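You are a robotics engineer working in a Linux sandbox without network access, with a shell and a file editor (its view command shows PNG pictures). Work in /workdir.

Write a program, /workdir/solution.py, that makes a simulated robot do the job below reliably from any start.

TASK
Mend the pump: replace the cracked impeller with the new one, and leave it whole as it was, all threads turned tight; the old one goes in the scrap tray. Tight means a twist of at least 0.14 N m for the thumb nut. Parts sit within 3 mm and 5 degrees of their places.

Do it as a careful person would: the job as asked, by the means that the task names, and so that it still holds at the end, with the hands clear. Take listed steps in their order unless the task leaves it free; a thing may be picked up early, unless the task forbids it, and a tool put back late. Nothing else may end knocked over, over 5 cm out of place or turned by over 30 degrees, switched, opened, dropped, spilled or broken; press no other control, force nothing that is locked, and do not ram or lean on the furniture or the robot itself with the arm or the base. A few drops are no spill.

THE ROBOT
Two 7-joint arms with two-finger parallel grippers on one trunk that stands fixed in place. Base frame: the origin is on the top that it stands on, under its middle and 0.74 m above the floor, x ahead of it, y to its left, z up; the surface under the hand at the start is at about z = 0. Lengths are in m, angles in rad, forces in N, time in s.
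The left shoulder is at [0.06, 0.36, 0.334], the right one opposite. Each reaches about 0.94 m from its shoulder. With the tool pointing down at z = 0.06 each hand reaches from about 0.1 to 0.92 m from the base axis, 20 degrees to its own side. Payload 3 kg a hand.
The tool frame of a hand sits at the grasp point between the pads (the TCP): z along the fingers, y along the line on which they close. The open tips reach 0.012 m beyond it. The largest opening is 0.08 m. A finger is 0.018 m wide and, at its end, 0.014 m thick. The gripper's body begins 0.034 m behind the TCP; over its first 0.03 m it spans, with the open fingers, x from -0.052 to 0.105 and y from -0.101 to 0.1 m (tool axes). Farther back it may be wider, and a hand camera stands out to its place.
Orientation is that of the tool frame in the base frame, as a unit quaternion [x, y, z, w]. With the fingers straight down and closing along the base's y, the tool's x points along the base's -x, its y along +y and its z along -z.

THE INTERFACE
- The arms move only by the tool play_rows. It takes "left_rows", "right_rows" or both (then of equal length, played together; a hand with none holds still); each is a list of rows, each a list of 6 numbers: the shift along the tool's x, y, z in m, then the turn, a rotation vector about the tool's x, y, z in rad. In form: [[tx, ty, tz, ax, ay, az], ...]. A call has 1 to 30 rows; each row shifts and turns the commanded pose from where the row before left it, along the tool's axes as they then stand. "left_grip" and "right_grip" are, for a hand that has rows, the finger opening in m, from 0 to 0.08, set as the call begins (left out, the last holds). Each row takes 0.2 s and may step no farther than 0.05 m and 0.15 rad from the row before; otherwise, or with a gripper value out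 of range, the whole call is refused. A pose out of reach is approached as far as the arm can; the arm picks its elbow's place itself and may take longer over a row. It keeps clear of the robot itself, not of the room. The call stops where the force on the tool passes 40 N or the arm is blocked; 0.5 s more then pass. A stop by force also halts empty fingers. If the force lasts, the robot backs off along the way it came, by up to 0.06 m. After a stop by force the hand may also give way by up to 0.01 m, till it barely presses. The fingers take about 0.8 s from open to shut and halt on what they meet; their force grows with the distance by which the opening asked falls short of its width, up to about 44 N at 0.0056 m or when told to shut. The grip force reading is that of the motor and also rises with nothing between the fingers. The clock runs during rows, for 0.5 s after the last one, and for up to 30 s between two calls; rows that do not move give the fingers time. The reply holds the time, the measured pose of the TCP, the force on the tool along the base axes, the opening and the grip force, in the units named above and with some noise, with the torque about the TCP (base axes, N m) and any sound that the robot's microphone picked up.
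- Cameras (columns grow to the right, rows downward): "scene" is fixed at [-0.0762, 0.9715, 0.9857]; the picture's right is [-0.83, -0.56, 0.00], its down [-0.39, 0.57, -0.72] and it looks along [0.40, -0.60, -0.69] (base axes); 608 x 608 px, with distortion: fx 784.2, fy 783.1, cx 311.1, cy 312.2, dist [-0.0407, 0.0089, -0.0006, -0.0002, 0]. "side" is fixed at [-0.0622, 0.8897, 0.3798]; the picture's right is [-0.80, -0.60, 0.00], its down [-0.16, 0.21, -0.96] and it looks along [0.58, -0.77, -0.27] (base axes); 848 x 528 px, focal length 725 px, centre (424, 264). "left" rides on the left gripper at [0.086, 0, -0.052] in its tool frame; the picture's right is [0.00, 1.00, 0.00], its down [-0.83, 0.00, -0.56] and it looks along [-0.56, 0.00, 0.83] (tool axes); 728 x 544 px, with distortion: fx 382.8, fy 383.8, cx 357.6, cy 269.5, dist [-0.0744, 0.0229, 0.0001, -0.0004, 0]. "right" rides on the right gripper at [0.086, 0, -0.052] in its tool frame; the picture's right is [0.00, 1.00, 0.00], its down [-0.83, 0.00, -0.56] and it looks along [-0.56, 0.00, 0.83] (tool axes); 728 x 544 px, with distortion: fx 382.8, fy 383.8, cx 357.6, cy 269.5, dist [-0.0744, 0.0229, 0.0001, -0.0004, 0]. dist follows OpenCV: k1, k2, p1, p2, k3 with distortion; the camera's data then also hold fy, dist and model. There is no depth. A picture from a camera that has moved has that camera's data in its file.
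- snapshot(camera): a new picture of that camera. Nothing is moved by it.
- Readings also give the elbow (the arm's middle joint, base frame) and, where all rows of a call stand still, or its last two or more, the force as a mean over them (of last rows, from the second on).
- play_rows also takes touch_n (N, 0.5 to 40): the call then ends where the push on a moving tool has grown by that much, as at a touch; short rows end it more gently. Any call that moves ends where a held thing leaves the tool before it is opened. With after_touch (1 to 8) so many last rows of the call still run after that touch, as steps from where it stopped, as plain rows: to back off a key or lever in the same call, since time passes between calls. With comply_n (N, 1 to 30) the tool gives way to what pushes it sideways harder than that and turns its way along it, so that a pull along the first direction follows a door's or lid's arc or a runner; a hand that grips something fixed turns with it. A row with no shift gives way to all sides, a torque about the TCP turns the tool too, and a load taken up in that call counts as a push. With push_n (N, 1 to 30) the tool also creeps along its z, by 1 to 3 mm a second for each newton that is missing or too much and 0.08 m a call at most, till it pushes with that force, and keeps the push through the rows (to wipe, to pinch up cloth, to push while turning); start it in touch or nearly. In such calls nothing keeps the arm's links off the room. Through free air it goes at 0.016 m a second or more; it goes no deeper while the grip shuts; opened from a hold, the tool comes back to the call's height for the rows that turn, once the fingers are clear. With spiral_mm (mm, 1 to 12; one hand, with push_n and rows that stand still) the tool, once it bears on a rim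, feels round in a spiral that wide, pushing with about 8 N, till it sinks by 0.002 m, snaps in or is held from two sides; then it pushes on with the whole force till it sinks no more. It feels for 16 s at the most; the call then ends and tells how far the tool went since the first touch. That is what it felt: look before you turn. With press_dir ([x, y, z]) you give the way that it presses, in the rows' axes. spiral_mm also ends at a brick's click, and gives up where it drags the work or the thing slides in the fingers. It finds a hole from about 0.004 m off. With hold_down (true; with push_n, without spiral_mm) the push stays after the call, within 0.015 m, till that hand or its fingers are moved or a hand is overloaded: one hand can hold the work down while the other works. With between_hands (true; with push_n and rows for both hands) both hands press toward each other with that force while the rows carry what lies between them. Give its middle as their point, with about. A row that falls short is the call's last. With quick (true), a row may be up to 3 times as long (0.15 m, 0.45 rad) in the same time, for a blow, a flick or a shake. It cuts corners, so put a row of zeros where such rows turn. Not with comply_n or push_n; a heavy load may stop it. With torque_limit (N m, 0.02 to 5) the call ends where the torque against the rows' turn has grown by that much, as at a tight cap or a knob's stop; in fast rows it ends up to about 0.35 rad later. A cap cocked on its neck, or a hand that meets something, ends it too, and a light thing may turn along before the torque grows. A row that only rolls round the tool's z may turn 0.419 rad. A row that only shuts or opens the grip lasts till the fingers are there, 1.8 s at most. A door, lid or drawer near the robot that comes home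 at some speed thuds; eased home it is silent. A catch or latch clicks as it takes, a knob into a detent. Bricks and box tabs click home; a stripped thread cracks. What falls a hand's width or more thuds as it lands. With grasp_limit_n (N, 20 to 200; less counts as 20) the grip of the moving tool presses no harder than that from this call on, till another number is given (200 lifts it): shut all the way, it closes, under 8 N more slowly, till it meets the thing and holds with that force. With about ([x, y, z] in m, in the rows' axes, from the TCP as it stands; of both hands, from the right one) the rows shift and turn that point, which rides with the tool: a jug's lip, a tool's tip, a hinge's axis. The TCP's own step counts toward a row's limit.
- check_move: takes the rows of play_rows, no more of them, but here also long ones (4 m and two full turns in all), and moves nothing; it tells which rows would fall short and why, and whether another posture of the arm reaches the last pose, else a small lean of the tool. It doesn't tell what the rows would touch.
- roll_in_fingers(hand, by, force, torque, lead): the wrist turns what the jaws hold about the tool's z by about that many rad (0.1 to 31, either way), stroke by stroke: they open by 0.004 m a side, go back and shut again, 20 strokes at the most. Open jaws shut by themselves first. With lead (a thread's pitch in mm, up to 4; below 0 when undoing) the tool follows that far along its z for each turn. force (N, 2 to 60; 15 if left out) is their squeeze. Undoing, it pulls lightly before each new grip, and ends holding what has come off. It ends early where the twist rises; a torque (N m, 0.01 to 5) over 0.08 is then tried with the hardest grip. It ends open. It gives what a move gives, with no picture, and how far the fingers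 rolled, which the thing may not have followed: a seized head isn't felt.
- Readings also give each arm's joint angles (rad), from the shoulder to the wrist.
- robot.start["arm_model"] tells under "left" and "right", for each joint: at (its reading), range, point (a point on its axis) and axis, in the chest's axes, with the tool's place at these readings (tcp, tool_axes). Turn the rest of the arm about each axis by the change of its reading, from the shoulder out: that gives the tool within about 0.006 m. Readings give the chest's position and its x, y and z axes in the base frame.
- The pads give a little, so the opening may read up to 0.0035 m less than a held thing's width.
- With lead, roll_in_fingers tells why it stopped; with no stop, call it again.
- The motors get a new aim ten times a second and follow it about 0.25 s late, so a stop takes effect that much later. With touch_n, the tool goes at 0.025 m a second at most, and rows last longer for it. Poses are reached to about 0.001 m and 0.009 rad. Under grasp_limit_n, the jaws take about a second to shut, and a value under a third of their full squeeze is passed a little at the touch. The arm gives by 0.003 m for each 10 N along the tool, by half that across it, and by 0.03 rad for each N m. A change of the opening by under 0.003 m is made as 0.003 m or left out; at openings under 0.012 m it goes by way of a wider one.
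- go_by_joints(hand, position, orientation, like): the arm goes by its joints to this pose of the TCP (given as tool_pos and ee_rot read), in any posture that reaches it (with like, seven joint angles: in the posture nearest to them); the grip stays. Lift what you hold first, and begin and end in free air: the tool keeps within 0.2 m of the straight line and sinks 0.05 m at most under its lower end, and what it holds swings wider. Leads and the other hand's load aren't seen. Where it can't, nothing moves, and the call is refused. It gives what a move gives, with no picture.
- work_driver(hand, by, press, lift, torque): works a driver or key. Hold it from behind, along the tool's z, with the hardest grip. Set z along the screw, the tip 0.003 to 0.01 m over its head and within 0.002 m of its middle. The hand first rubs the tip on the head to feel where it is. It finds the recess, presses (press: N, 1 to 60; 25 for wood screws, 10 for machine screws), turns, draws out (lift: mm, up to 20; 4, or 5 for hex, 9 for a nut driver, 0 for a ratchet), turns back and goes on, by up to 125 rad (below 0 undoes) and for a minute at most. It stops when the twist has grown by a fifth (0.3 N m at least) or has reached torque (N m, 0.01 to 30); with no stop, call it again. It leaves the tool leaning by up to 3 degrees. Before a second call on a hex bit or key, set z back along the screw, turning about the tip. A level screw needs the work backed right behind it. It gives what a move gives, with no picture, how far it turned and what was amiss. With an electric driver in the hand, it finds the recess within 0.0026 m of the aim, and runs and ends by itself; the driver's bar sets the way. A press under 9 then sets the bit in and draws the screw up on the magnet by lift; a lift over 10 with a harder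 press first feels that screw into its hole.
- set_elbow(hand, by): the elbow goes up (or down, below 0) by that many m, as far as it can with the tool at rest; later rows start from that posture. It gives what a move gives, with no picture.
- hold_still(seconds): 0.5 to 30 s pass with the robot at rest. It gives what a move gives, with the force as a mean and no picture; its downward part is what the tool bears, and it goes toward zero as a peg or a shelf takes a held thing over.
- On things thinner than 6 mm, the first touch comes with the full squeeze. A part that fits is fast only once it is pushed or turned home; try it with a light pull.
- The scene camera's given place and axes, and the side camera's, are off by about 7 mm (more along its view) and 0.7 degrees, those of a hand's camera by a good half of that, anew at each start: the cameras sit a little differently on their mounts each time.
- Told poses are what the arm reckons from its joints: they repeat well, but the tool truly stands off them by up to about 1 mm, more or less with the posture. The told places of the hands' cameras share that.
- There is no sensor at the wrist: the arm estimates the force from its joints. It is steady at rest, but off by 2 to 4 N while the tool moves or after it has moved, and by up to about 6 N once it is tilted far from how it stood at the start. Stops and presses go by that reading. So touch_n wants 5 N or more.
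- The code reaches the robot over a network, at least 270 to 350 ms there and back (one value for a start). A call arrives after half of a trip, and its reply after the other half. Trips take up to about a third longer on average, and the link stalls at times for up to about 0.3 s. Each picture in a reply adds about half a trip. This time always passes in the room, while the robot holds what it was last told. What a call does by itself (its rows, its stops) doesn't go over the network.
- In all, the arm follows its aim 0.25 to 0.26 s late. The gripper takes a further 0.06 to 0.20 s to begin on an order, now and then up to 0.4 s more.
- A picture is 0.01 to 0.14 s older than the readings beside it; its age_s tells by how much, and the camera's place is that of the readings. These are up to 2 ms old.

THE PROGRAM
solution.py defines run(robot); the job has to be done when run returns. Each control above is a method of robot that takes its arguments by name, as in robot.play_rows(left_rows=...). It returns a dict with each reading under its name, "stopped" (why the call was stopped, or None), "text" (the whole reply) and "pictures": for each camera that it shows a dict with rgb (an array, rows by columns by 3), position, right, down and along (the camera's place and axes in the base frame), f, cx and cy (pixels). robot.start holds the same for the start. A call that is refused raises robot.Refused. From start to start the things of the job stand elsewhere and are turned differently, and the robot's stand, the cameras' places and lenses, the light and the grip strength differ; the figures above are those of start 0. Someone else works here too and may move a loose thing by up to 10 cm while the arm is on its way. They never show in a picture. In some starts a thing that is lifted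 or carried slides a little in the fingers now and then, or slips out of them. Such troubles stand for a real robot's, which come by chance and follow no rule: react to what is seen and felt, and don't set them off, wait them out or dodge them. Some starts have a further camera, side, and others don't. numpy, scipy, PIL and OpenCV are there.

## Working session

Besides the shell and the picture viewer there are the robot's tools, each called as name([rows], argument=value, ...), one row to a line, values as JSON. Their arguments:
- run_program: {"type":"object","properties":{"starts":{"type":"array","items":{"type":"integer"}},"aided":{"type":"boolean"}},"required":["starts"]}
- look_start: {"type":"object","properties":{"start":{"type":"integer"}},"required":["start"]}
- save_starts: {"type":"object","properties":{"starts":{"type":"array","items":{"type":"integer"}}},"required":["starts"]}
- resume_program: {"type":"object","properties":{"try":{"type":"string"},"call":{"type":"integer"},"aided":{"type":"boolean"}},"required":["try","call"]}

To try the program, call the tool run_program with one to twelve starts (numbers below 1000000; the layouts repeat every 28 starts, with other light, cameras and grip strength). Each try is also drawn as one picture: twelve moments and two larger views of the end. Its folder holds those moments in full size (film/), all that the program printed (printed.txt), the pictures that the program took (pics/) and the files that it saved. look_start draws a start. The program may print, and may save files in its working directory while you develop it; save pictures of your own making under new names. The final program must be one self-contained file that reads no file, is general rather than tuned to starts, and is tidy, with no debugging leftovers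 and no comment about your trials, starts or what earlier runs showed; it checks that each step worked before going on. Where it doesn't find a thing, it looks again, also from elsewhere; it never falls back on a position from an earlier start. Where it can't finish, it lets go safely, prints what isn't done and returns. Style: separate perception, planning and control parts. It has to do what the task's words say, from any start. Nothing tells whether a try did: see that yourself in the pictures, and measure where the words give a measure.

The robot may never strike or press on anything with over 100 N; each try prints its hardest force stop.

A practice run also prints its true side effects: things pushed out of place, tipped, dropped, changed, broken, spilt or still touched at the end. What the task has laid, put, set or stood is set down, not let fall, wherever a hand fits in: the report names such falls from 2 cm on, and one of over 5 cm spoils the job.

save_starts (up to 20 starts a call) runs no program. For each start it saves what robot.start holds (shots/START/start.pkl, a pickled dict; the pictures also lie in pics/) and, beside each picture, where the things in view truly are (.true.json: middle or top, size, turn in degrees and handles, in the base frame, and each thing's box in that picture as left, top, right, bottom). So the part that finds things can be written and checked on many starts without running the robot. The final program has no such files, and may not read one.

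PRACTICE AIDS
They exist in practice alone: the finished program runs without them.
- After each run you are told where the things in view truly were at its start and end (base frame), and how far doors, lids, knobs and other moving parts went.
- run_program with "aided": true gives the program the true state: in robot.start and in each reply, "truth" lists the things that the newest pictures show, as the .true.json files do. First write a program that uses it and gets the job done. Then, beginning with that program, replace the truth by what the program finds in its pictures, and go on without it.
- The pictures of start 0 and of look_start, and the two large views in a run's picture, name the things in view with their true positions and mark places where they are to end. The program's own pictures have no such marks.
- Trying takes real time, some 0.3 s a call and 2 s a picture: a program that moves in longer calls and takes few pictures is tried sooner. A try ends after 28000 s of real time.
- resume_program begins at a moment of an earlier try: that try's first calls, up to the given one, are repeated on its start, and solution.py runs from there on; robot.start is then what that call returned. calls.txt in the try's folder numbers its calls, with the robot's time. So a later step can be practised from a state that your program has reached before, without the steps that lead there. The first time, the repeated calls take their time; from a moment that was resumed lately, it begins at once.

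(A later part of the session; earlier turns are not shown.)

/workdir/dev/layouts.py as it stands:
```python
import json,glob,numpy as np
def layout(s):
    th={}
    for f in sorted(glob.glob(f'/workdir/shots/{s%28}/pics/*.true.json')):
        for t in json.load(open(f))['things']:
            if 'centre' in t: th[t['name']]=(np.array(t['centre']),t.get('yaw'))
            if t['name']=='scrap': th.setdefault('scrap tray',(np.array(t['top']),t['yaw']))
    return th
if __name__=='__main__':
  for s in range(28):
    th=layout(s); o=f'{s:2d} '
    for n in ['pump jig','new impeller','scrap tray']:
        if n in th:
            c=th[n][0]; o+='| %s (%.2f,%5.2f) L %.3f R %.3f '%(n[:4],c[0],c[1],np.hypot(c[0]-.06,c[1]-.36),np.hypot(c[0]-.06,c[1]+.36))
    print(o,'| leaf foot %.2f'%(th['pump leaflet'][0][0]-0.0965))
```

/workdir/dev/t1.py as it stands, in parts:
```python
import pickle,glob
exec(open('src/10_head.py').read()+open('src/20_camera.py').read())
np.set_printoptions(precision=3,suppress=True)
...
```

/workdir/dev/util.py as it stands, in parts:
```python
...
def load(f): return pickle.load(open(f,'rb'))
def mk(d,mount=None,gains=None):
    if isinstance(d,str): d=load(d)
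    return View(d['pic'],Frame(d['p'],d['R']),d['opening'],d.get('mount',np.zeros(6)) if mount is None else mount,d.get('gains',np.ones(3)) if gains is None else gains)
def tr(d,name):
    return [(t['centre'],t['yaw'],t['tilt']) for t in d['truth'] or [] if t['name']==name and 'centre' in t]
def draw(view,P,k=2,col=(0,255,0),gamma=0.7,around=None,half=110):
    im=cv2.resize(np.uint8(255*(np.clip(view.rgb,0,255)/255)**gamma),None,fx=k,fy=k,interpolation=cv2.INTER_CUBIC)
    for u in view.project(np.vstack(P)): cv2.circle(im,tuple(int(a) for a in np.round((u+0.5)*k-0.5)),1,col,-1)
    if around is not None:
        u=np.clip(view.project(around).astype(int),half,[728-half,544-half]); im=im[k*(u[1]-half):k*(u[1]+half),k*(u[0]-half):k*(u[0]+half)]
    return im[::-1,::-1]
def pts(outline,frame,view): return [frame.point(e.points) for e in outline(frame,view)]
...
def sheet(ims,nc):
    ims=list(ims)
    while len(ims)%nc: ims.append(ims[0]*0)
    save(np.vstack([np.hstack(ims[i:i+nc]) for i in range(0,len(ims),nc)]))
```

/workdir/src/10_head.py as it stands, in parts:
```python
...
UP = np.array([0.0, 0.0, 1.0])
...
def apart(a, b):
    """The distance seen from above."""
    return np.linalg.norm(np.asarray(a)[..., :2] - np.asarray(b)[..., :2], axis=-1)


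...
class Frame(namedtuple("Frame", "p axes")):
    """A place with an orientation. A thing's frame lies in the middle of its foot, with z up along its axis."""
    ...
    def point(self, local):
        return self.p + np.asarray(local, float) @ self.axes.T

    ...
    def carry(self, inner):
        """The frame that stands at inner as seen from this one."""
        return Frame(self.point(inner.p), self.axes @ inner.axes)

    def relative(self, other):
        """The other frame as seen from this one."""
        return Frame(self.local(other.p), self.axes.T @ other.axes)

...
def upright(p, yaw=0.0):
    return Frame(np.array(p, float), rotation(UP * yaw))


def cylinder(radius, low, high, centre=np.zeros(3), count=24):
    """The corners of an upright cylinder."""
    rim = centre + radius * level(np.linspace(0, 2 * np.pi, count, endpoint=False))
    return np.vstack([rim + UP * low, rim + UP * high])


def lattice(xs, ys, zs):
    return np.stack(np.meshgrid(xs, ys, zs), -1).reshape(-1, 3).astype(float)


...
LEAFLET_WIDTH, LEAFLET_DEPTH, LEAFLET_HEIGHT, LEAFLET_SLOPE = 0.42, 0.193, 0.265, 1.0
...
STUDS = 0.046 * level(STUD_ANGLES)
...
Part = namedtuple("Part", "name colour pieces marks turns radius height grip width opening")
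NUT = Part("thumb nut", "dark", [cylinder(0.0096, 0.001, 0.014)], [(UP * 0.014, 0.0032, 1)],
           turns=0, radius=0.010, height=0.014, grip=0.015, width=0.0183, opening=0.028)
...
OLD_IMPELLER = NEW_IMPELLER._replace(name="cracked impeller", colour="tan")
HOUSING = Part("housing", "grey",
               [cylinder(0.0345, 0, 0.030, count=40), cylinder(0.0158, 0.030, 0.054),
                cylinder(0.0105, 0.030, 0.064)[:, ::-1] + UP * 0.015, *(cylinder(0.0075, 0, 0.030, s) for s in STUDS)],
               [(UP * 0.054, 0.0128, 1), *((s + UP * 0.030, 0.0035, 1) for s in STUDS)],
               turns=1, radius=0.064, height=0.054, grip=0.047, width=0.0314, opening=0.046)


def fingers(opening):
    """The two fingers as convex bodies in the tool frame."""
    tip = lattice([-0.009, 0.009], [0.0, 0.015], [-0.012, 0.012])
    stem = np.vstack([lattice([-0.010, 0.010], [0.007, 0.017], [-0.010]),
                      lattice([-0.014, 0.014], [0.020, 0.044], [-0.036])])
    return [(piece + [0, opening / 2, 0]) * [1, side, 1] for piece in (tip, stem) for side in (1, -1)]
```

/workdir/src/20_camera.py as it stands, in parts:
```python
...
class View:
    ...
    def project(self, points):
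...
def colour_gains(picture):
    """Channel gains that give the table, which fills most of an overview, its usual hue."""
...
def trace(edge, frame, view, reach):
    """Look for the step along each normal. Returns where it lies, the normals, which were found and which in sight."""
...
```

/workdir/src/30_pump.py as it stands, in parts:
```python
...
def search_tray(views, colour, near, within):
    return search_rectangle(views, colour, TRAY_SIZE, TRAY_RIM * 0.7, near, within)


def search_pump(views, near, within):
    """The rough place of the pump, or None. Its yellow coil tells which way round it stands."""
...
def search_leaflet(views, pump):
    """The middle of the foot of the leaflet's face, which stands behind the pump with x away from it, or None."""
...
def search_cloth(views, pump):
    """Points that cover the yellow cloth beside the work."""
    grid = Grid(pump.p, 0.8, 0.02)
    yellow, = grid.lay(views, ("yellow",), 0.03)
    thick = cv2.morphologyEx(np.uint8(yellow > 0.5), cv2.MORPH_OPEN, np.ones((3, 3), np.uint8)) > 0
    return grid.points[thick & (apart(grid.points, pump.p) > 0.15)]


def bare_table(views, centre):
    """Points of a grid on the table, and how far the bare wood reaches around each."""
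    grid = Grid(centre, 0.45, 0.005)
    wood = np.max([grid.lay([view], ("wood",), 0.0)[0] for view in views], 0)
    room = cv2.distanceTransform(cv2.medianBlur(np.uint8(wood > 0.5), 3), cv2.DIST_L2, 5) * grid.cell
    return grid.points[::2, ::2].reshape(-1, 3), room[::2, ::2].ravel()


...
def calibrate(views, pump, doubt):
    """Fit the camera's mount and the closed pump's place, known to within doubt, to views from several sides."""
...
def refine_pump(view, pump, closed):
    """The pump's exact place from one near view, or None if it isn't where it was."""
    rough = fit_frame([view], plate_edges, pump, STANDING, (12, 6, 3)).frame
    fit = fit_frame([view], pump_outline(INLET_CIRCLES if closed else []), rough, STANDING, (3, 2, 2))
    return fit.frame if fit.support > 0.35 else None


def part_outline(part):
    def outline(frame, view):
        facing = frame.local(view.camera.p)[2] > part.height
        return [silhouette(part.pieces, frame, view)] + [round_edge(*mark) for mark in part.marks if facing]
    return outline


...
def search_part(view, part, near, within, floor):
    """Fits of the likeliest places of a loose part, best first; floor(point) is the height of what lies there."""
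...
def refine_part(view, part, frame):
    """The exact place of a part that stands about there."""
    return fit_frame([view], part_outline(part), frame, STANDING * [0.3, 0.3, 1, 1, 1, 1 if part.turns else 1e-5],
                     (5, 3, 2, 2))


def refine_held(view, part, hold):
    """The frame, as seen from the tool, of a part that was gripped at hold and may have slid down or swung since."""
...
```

View /workdir/pics/a.png

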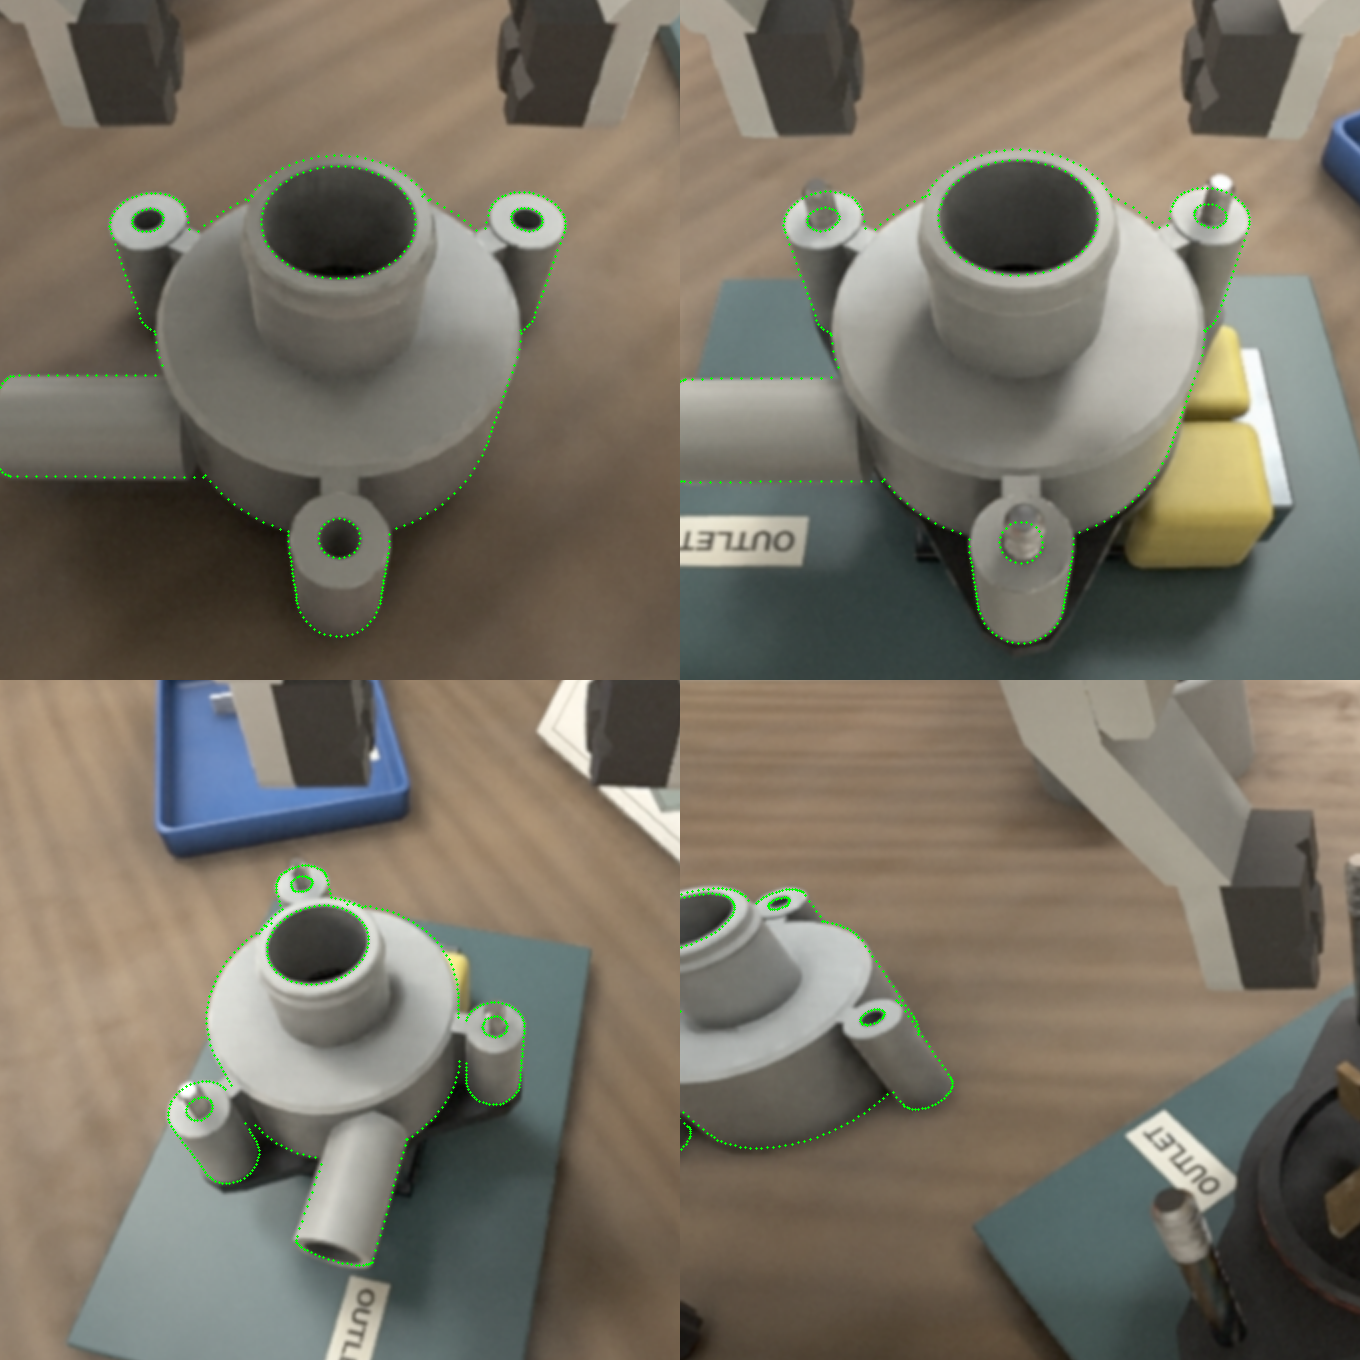

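```bash
cd /workdir; python - <<'E'
import re
s=open('src/10_head.py').read()
a=s.index('HOUSING = Part('); b=s.index('def fingers')
s=s[:a]+'''HOUSING = Part("housing", "grey",
               [cylinder(0.035, 0, 0.0295, count=40), cylinder(0.0162, 0.030, 0.0535),
                cylinder(0.0098, 0.025, 0.0637)[:, ::-1] + [0, 0.0184, 0.0162],
                *(cylinder(0.008, 0, 0.030, stud) for stud in STUDS)],
               [(UP * 0.054, 0.0128, 1), *((stud + UP * 0.030, 0.0033, 1) for stud in STUDS)],
               turns=1, radius=0.068, height=0.054, grip=0.047, width=0.0314, opening=0.046)


'''+s[b:]
s=s.replace("[0.0, 0.015], [-0.012, 0.012])","[0.0, 0.015], [-0.010, 0.011])").replace("[0.007, 0.017], [-0.010])","[0.007, 0.017], [-0.008])")
open('src/10_head.py','w').write(s)
E
cat > dev/p3.py <<'E'
exec(open('/workdir/dev/util.py').read())
vals,g=load('dev/cal0R.pkl'); m=vals[3:]
def hold0(part,d,yaw): 
    tool=Frame(d['p'],d['R']); return tool.relative(upright(d['p']-UP*part.grip,yaw))
for f,part,name,yaw in [('012_start0/h_held',HOUSING,'pump housing',-135),('012_start0/h_over_table',HOUSING,'pump housing',-135),('011_start0/nut0_held',NUT,'thumb nut',0),('011_start0/nut1_held',NUT,'thumb nut',0),('011_start0/nut2_held',NUT,'thumb nut',0),('011_start0/nut0_over_table',NUT,'thumb nut',0),('011_start0/nut1_over_table',NUT,'thumb nut',0),('013_start0/o_held',OLD_IMPELLER,'cracked impeller',-135),('013_start0/o_over_tray',OLD_IMPELLER,'cracked impeller',121)]:
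    d=load(f'runs/{f}.pkl'); v=mk(d,m,g); t0=time.time()
    T=min(tr(d,name),key=lambda t:apart(t[0],d['p']))
    h=hold0(part,d,np.radians(yaw))
    for up in (0,0.005):
        r=refine_held(v,part,h._replace(p=h.p-[0,0,up])); w=v.tool.carry(r.frame)
        print(f,T,'->',r.frame.p,w.p+UP*part.height/2,'yaw %.1f tilt %.1f sup %.2f'%(np.degrees(w.yaw),np.degrees(w.tilt),r.support),'%.2f'%(time.time()-t0))
exec(open('dev/layouts.py').read().split("if __name__")[0])
ims=[]
for s in (2,7,17):
    ds=[load(f'runs/010_start{s}/survey_{h}.pkl') for h in ('left','right')]
    views=[mk(d,gains=colour_gains(d['pic'])) for d in ds]; t0=time.time()
    pump=search_pump(views,np.array([0.3,0,0]),0.3); leaf=search_leaflet(views,pump); cl=search_cloth(views,pump)
    L=layout(s); print(s,pump.p,np.degrees(pump.yaw),L['pump jig'],'| leaf',leaf.point([0.0965,0,0]),np.degrees(leaf.yaw)-90,L['pump leaflet'],len(cl),cl.min(0) if len(cl) else '')
    for c,n in (('blue','spares tray'),('red','scrap tray')):
        t=search_tray(views,c,np.array([0.3,0,0]),0.55); print(n,t.p,np.degrees(t.yaw),L[n])
    P,room=bare_table(views,pump.p); print(time.time()-t0)
    face=np.vstack([leaf.point(np.c_[np.linspace(0,1,30)*LEAFLET_HEIGHT/np.tan(LEAFLET_SLOPE),np.full(30,y),np.linspace(0,1,30)*LEAFLET_HEIGHT]) for y in (-.21,.21)]+[leaf.point(lattice([0],np.linspace(-.21,.21,40),[0]))])
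    for v in views: ims.append(cv2.resize(draw(v,[face,P[room>0.04],cl+UP*0.03],k=1),None,fx=0.8,fy=0.8))
sheet(ims,2)
E
python dev/p3.py
```

```text
012_start0/h_held ([0.285, 0.118, 0.15], -135.0, 0) -> [-0.0011  0.0002  0.0466] [0.2836 0.1299 0.1495] yaw -134.9 tilt 1.4 sup 0.59 0.31
012_start0/h_held ([0.285, 0.118, 0.15], -135.0, 0) -> [-0.0006  0.      0.0457] [0.2841 0.1297 0.1505] yaw -134.7 tilt 0.1 sup 0.91 0.62
012_start0/h_over_table ([0.201, -0.082, 0.04], -135.0, 0) -> [-0.0002  0.0002  0.0467] [ 0.1995 -0.0703  0.0405] yaw -134.8 tilt 0.2 sup 0.84 0.31
012_start0/h_over_table ([0.201, -0.082, 0.04], -135.0, 0) -> [-0.0002  0.0002  0.0467] [ 0.1995 -0.0703  0.0405] yaw -134.8 tilt 0.2 sup 0.84 0.63
011_start0/nut0_held ([0.317, 0.098, 0.125], -74.0, 1) -> [-0.     -0.0001  0.0144] [0.3169 0.0976 0.1251] yaw 0.0 tilt 0.2 sup 0.61 0.08
011_start0/nut0_held ([0.317, 0.098, 0.125], -74.0, 1) -> [ 0.     -0.0001  0.0144] [0.317  0.0976 0.1251] yaw 0.0 tilt 0.4 sup 0.63 0.18
011_start0/nut1_held ([0.297, 0.175, 0.126], -65.0, 0) -> [-0.0001  0.0002  0.0146] [0.2967 0.175  0.1255] yaw -0.0 tilt 0.3 sup 0.69 0.08
011_start0/nut1_held ([0.297, 0.175, 0.126], -65.0, 0) -> [-0.      0.0002  0.0146] [0.2968 0.1749 0.1255] yaw -0.0 tilt 0.2 sup 0.71 0.15
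011_start0/nut2_held ([0.24, 0.118, 0.127], -50.0, 0) -> [-0.0001 -0.      0.0138] [0.2406 0.118  0.1274] yaw -0.0 tilt 0.0 sup 0.28 0.07
011_start0/nut2_held ([0.24, 0.118, 0.127], -50.0, 0) -> [-0.     -0.      0.0137] [0.2407 0.118  0.1275] yaw -0.0 tilt 0.0 sup 0.35 0.14
011_start0/nut0_over_table ([0.299, -0.059, 0.02], 153.0, 0) -> [0.     0.0001 0.015 ] [ 0.2994 -0.0595  0.0197] yaw 0.0 tilt 0.2 sup 0.60 0.08
011_start0/nut0_over_table ([0.299, -0.059, 0.02], 153.0, 0) -> [0.0001 0.0001 0.015 ] [ 0.2994 -0.0596  0.0197] yaw 0.0 tilt 0.2 sup 0.58 0.17
011_start0/nut1_over_table ([0.345, -0.06, 0.021], -144.0, 0) -> [-0.      0.0001  0.0149] [ 0.3454 -0.06    0.02  ] yaw -0.0 tilt 0.2 sup 0.44 0.07
011_start0/nut1_over_table ([0.345, -0.06, 0.021], -144.0, 0) -> [-0.0001  0.0001  0.015 ] [ 0.3455 -0.06    0.0199] yaw -0.0 tilt 0.0 sup 0.44 0.15
013_start0/o_held ([0.284, 0.13, 0.115], -135.0, 0) -> [-0.001   0.0001  0.026 ] [0.2837 0.1294 0.1152] yaw -135.3 tilt 1.8 sup 0.55 0.12
013_start0/o_held ([0.284, 0.13, 0.115], -135.0, 0) -> [-0.0009  0.      0.0244] [0.2839 0.1293 0.1168] yaw -135.4 tilt 1.7 sup 0.69 0.23
013_start0/o_over_tray ([0.36, -0.179, 0.029], 121.0, 0) -> [-0.      0.0003  0.0263] [ 0.3592 -0.1804  0.0308] yaw 120.3 tilt 0.2 sup 0.62 0.14
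013_start0/o_over_tray ([0.36, -0.179, 0.029], 121.0, 0) -> [-0.0007  0.0003  0.0269] [ 0.3598 -0.18    0.0302] yaw 120.4 tilt 1.5 sup 0.78 0.27
2 [0.2325 0.068  0.    ] -114.0 (array([0.231, 0.074, 0.047]), -114.0) | leaf [0.504 0.173 0.   ] -90.0 (array([0.502, 0.168, 0.133]), -90.0) 24 [0.1925 0.528  0.    ]
spares tray [0.2775 0.3645 0.    ] 58.99999999999999 (array([0.275, 0.367, 0.01 ]), -122.0)
scrap tray [ 0.301  -0.1425  0.    ] 84.0 (array([ 0.298, -0.138,  0.01 ]), -96.0)
2.367798089981079
7 [ 0.2095 -0.084   0.    ] -127.99999999999997 (array([ 0.206, -0.083,  0.047]), -128.0) | leaf [0.6058 0.0177 0.    ] -86.0 (array([0.607, 0.018, 0.133]), -87.0) 64 [0.2895 0.376  0.    ]
spares tray [0.396 0.241 0.   ] 87.0 (array([0.4  , 0.237, 0.01 ]), -94.0)
scrap tray [ 0.443  -0.3475  0.    ] 92.0 (array([ 0.444, -0.348,  0.01 ]), -86.0)
2.3977928161621094
17 [ 0.173  -0.1325  0.    ] -78.99999999999999 (array([ 0.175, -0.14 ,  0.047]), -79.0) | leaf [ 0.509  -0.0074  0.    ] -84.0 (array([ 0.513, -0.013,  0.133]), -85.0) 59 [0.193  0.3275 0.    ]Traceback (most recent call last):
  File "/workdir/dev/p3.py", line 20, in <module>
    t=search_tray(views,c,np.array([0.3,0,0]),0.55); print(n,t.p,np.degrees(t.yaw),L[n])
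                                                                                   ~^^^
KeyError: 'spares tray'
```

View /workdir/pics/a.png

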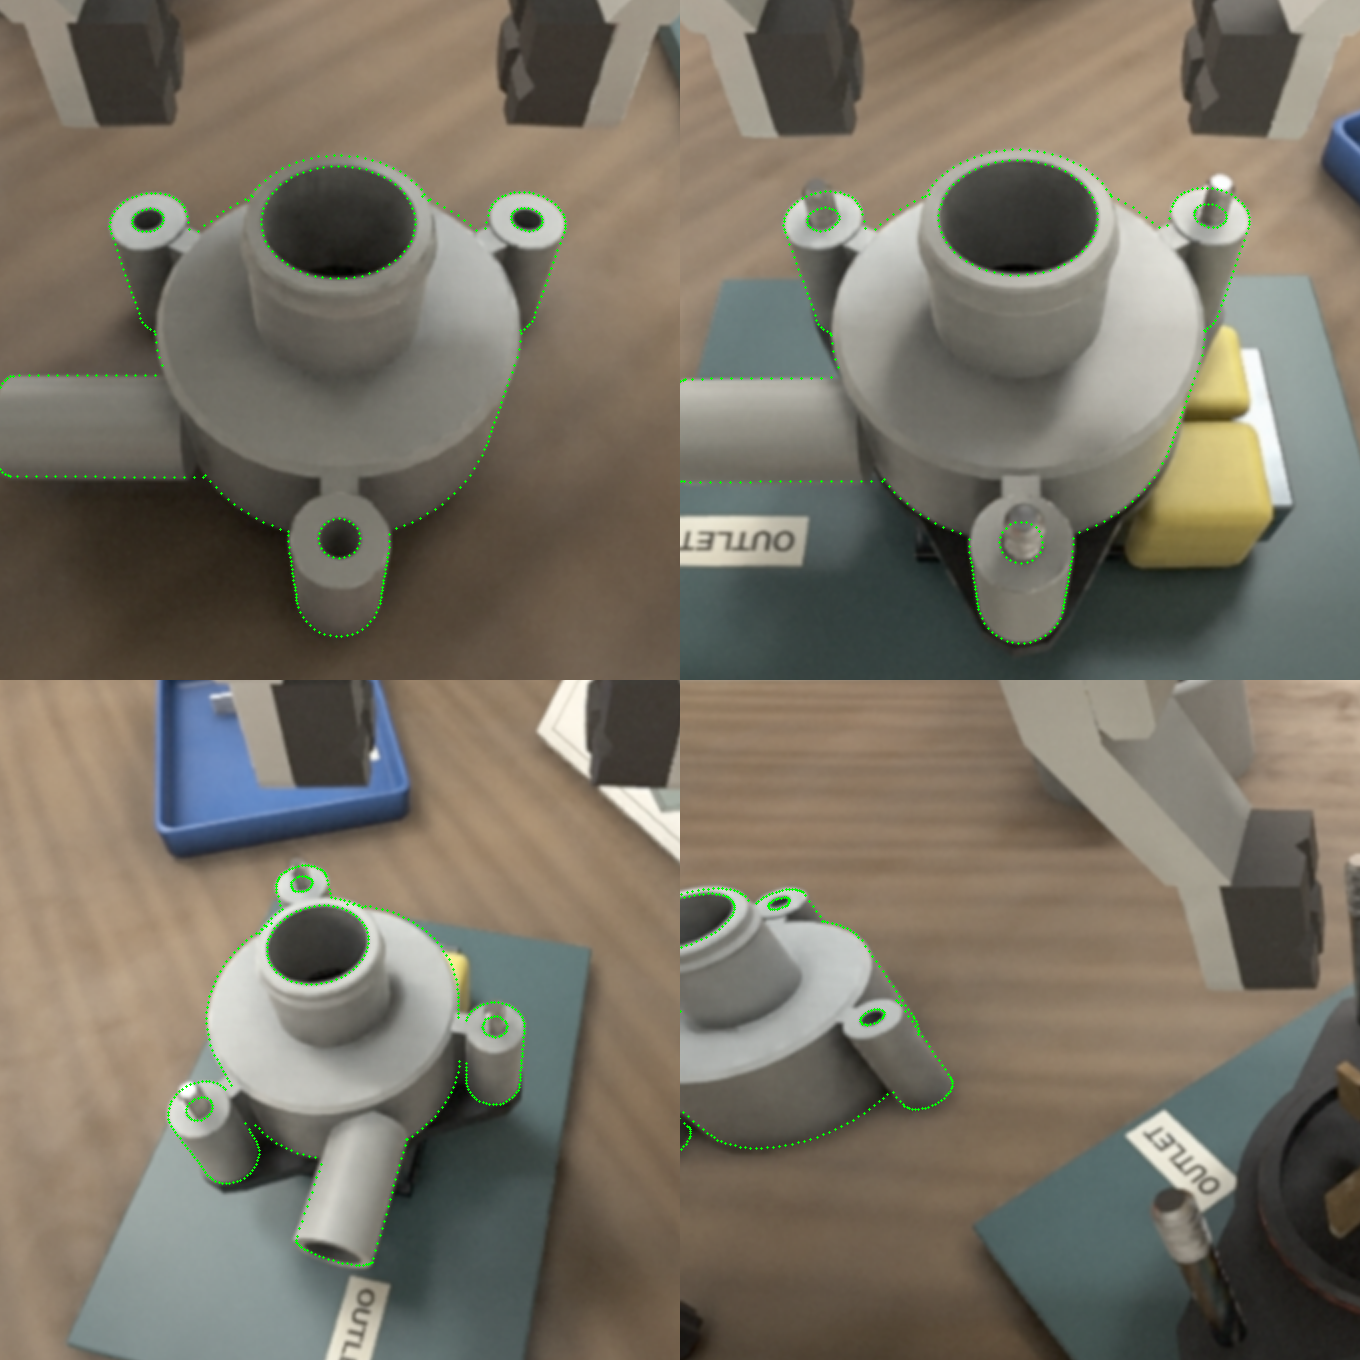

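```bash
cd /workdir; sed -i "s/np.degrees(t.yaw),L\[n\])/np.degrees(t.yaw),L.get(n))/; s/^for f,part,name,yaw in \[/for f,part,name,yaw in [] and [/" dev/p3.py; python dev/p3.py | tail -4; cp pics/a.png pics/b.png
cat > dev/p4.py <<'E'
exec(open('/workdir/dev/util.py').read())
vals,g=load('dev/cal0R.pkl'); m=vals[3:]
def hold0(part,d,yaw): 
    tool=Frame(d['p'],d['R']); return tool.relative(upright(d['p']-UP*part.grip,yaw))
ims=[]
for f,part,name,yaw in [('011_start0/nut0_held',NUT,'thumb nut',0),('011_start0/nut2_held',NUT,'thumb nut',0),('011_start0/nut1_over_table',NUT,'thumb nut',0),('013_start0/o_held',OLD_IMPELLER,'cracked impeller',-135),('013_start0/o_over_tray',OLD_IMPELLER,'cracked impeller',121),('012_start0/h_held',HOUSING,'pump housing',-135)]:
    d=load(f'runs/{f}.pkl'); v=mk(d,m,g); t0=time.time()
    h=hold0(part,d,np.radians(yaw))
    r=refine_held(v,part,h._replace(p=h.p-[0,0,0.003])); w=v.tool.carry(r.frame); print(r.frame.p,r.support)
    v.rgb=v.rgb*(0.6+0.4*v.cues['seen'][...,None])
    ims.append(draw(v,pts(part_outline(part),w,v),k=3,around=w.p+UP*part.height*0.6,half=100,gamma=0.5))
sheet(ims,3)
E
python dev/p4.py
```

```text
17 [ 0.173  -0.1325  0.    ] -78.99999999999999 (array([ 0.175, -0.14 ,  0.047]), -79.0) | leaf [ 0.509  -0.0074  0.    ] -84.0 (array([ 0.513, -0.013,  0.133]), -85.0) 59 [0.193  0.3275 0.    ]
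spares tray [0.2745 0.158  0.    ] 97.0 None
scrap tray [ 0.348  -0.3325  0.    ] 91.0 (array([ 0.349, -0.338,  0.01 ]), -87.0)
2.3155219554901123
[ 0.     -0.0001  0.0144] 0.5925925925925926
[-0.     -0.      0.0137] 0.35185185185185186
[-0.0001  0.0001  0.015 ] 0.4444444444444444
[-0.0009  0.      0.0245] 0.6901408450704225
[-0.0008  0.0003  0.0269] 0.7837837837837838
[-0.0006  0.      0.0457] 0.9056603773584906
```

View /workdir/pics/b.png

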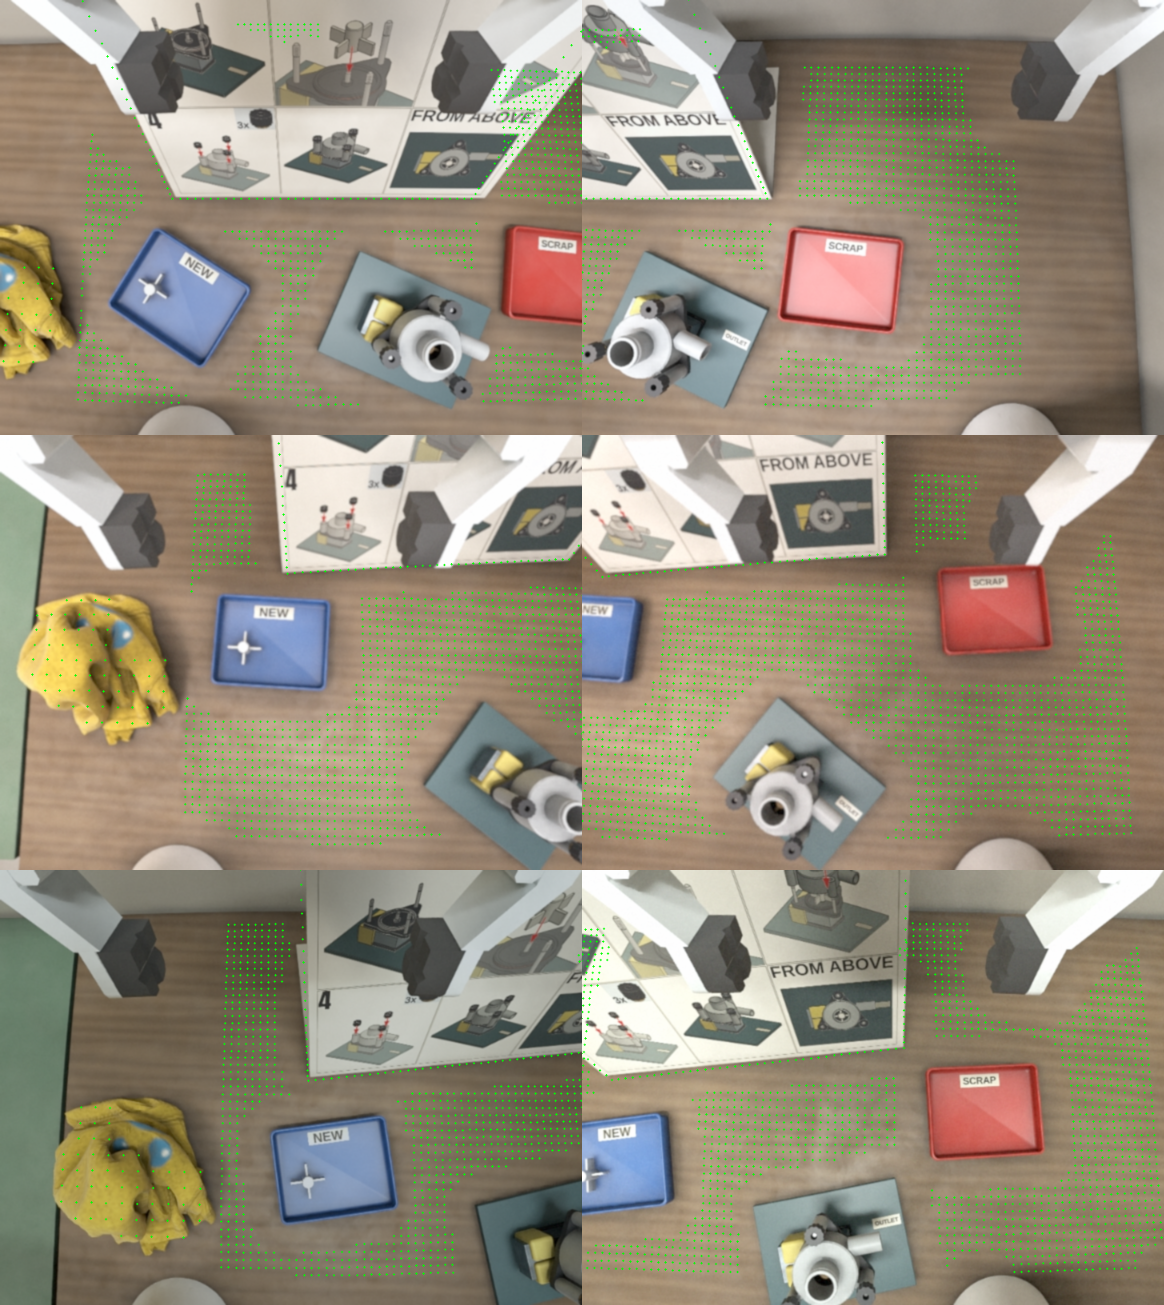

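View /workdir/pics/a.png

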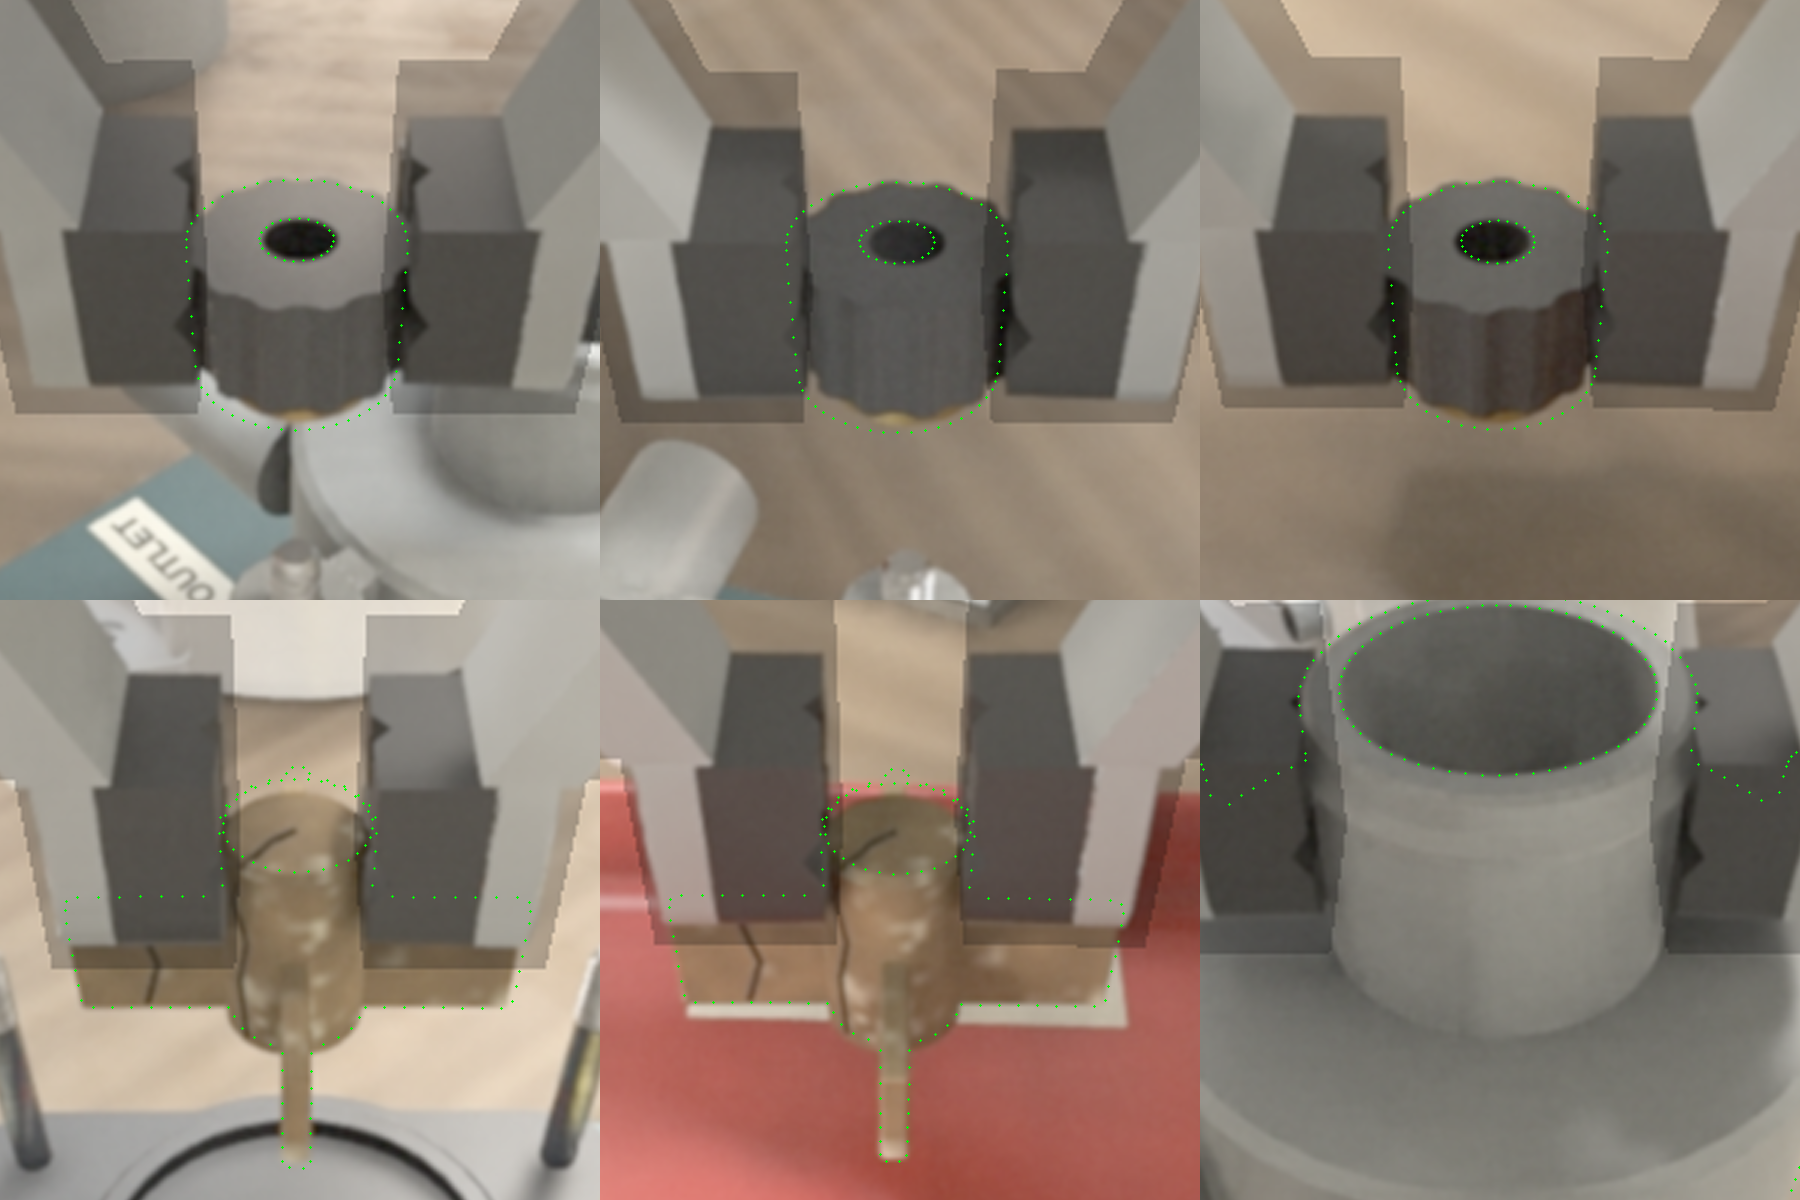

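```bash
cd /workdir; cat > dev/p5.py <<'E'
exec(open('/workdir/dev/util.py').read())
V=[];F=[];H=[]
for s in (2,7,17):
    sv=load(f'runs/010_start{s}/survey_left.pkl'); g=colour_gains(sv['pic'])
    views=[mk(f,gains=g) for f in sorted(glob.glob(f'runs/010_start{s}/cal_left*.pkl'))]
    pump=search_pump([mk(sv,gains=g),mk(f'runs/010_start{s}/survey_right.pkl',gains=g)],np.array([0.3,0,0]),0.3)
    t0=time.time(); fit,m=calibrate(views,pump,0.01); print(s,fit.frame.p,np.degrees(fit.frame.yaw),fit.support,m,tr(sv,'pump jig'),time.time()-t0)
    for v in views: r=refine_pump(v,fit.frame,True); print('   ',r.p-fit.frame.p,r.yaw-fit.frame.yaw, refine_pump(v,fit.frame,False).p-fit.frame.p)
    for f in sorted(glob.glob(f'runs/010_start{s}/imp*.pkl'))[:4]:
        d=load(f); v=mk(d,m,g); T=tr(d,'new impeller')[0]
        fits=search_part(v,NEW_IMPELLER,np.array(T[0]),0.1,lambda p:0.004); r=refine_part(v,NEW_IMPELLER,fits[0].frame)
        print(f[-9:],T,[round(x.support,2) for x in fits[:3]],r.frame.p,round(r.support,2)); V.append(v);F.append(r.frame)
def model(p):
    hr,top,tr_,ch,vl,vh,vt=p
    hub=np.vstack([cylinder(hr,0,top-ch),cylinder(tr_,top,top)[:24]])
    return NEW_IMPELLER._replace(pieces=[hub,lattice([-vl,vl],[-vt,vt],[0,vh]),lattice([-vt,vt],[-vl,vl],[0,vh])],marks=[(UP*top,tr_,0)])
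vals,g=load('dev/cal0R.pkl')
for n in ('bare1','bare2','bare3'): V.append(mk(f'runs/012_start0/{n}.pkl',vals[3:],g)); F.append(upright([vals[0],vals[1],0.057],vals[2]))
p=np.array([0.007,0.021,0.0064,0.0006,0.022,0.012,0.00125])
def cost(p,reach):
    part=model(p); c=[]
    for v,f in zip(V,F):
        for e in part_outline(part)(f,v):
            px,n,found,s=trace(e,f,v,reach); d=((v.project(f.point(e.points))-px)*n).sum(1)
            c.append(np.where(found,np.minimum(np.abs(d),reach/2),reach/2)[s])
    return np.concatenate(c).mean()
print(cost(p,3))
for it,(reach,st) in enumerate([(4,3e-4),(3,2e-4),(3,1e-4),(3,1e-4)]):
    F=[refine_part(v,model(p),f).frame for v,f in zip(V,F)]
    for rep in range(2):
      for i in range(len(p)):
        cs=[cost(p+np.eye(len(p))[i]*st*k,reach) for k in (-1,0,1)]; p[i]+=st*(np.argmin(cs)-1)
    print(p*1e3,cost(p,3))
sheet([draw(V[i],pts(part_outline(model(p)),F[i],V[i]),k=3,around=F[i].p+UP*0.01,half=80,gamma=0.9) for i in (1,5,9,12,13,14)],3)
E
python dev/p5.py
```

```text
2 [ 0.2316  0.074  -0.    ] -113.65522310240088 0.8507281553398058 [ 0.0029 -0.0006  0.0072  0.005   0.0071 -0.0019] [([0.231, 0.074, 0.047], -114.0, 0)] 0.11132597923278809
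    [ 0.0001 -0.0001  0.    ] -0.0009147931991031477 [ 0.0001 -0.      0.    ]
    [-0.  0. -0.] -0.0019793018615599234 [-0.0002  0.0002 -0.    ]
    [-0.0001 -0.0001  0.    ] 0.0005771443676152455 [-0.0001  0.      0.    ]
    [0.0001 0.     0.    ] -2.5558464347819054e-05 [ 0.0002 -0.0001  0.    ]
imp0a.pkl ([0.285, 0.402, 0.015], -122.0, 0) [0.83, 0.43] [0.2859 0.4022 0.004 ] 0.78
imp0b.pkl ([0.285, 0.402, 0.015], -122.0, 0) [0.91, 0.34] [0.286 0.402 0.004] 0.78
imp1a.pkl ([0.283, 0.403, 0.015], -122.0, 0) [0.82, 0.43] [0.2842 0.4028 0.004 ] 0.85
imp1b.pkl ([0.283, 0.403, 0.015], -122.0, 0) [0.93, 0.36] [0.2844 0.4026 0.004 ] 0.74
7 [ 0.2056 -0.0831 -0.    ] -128.38244471636432 0.8047904191616766 [-0.0055  0.0024 -0.0002 -0.0039  0.0011  0.0025] [([0.206, -0.083, 0.047], -128.0, 0)] 0.11350727081298828
    [-0.0001 -0.      0.    ] 0.0009213371328233855 [ 0.0001 -0.0001  0.    ]
    [0.0001 0.     0.    ] 0.00031398848455577166 [0.0001 0.     0.    ]
    [-0.0001 -0.     -0.    ] -0.0006886467386402195 [0.0002 0.0003 0.    ]
    [ 0.0002 -0.0002  0.    ] 0.0005236178207606024 [ 0.0004 -0.0002  0.    ]
imp0a.pkl ([0.392, 0.272, 0.015], -94.0, 0) [0.86, 0.44] [0.3923 0.2714 0.004 ] 0.68
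imp0b.pkl ([0.392, 0.272, 0.015], -94.0, 0) [0.91] [0.3924 0.2719 0.004 ] 0.79
imp1a.pkl ([0.389, 0.271, 0.015], -93.0, 0) [0.85, 0.49, 0.41] [0.3891 0.2705 0.004 ] 0.66
imp1b.pkl ([0.389, 0.271, 0.015], -93.0, 0) [0.9] [0.3893 0.2708 0.004 ] 0.75
17 [ 0.175  -0.1409 -0.    ] -78.5222907244692 0.851140456182473 [-0.0049  0.0022  0.0025  0.0049  0.0056 -0.0017] [([0.175, -0.14, 0.047], -79.0, 0)] 0.11502695083618164
    [-0.     -0.0001  0.    ] 0.0003470564011363031 [-0.0001 -0.      0.    ]
    [-0.  0. -0.] -0.0009432405867217941 [-0.0002 -0.     -0.    ]
    [ 0. -0.  0.] 0.0006509215059635753 [-0.0002 -0.0001 -0.    ]
    [-0.      0.0001  0.    ] 0.0030334135388414563 [-0.0002 -0.      0.    ]
imp0a.pkl ([0.261, 0.191, 0.015], -82.0, 0) [0.94, 0.4, 0.38] [0.2618 0.1902 0.004 ] 0.86
imp0b.pkl ([0.278, 0.132, 0.015], -78.0, 0) [0.36, 0.26] [0.2775 0.1323 0.004 ] 0.32
imp1a.pkl ([0.278, 0.132, 0.015], -78.0, 0) [0.46, 0.39, 0.36] [0.2748 0.1304 0.004 ] 0.35
imp1b.pkl ([0.278, 0.132, 0.015], -78.0, 0) [0.85, 0.33, 0.17] [0.2781 0.1305 0.004 ] 0.83
0.7249966306616055
[ 7.3  20.7   7.    0.9  22.   11.7   1.25] 0.6089677638711801
[ 7.3  20.3   7.2   1.3  22.   11.9   1.25] 0.5079633545344461
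[ 7.3  20.2   7.2   1.2  22.   11.9   1.25] 0.4845858910378604
[ 7.3  20.1   7.2   1.1  22.1  11.9   1.25] 0.48139585082275055
```

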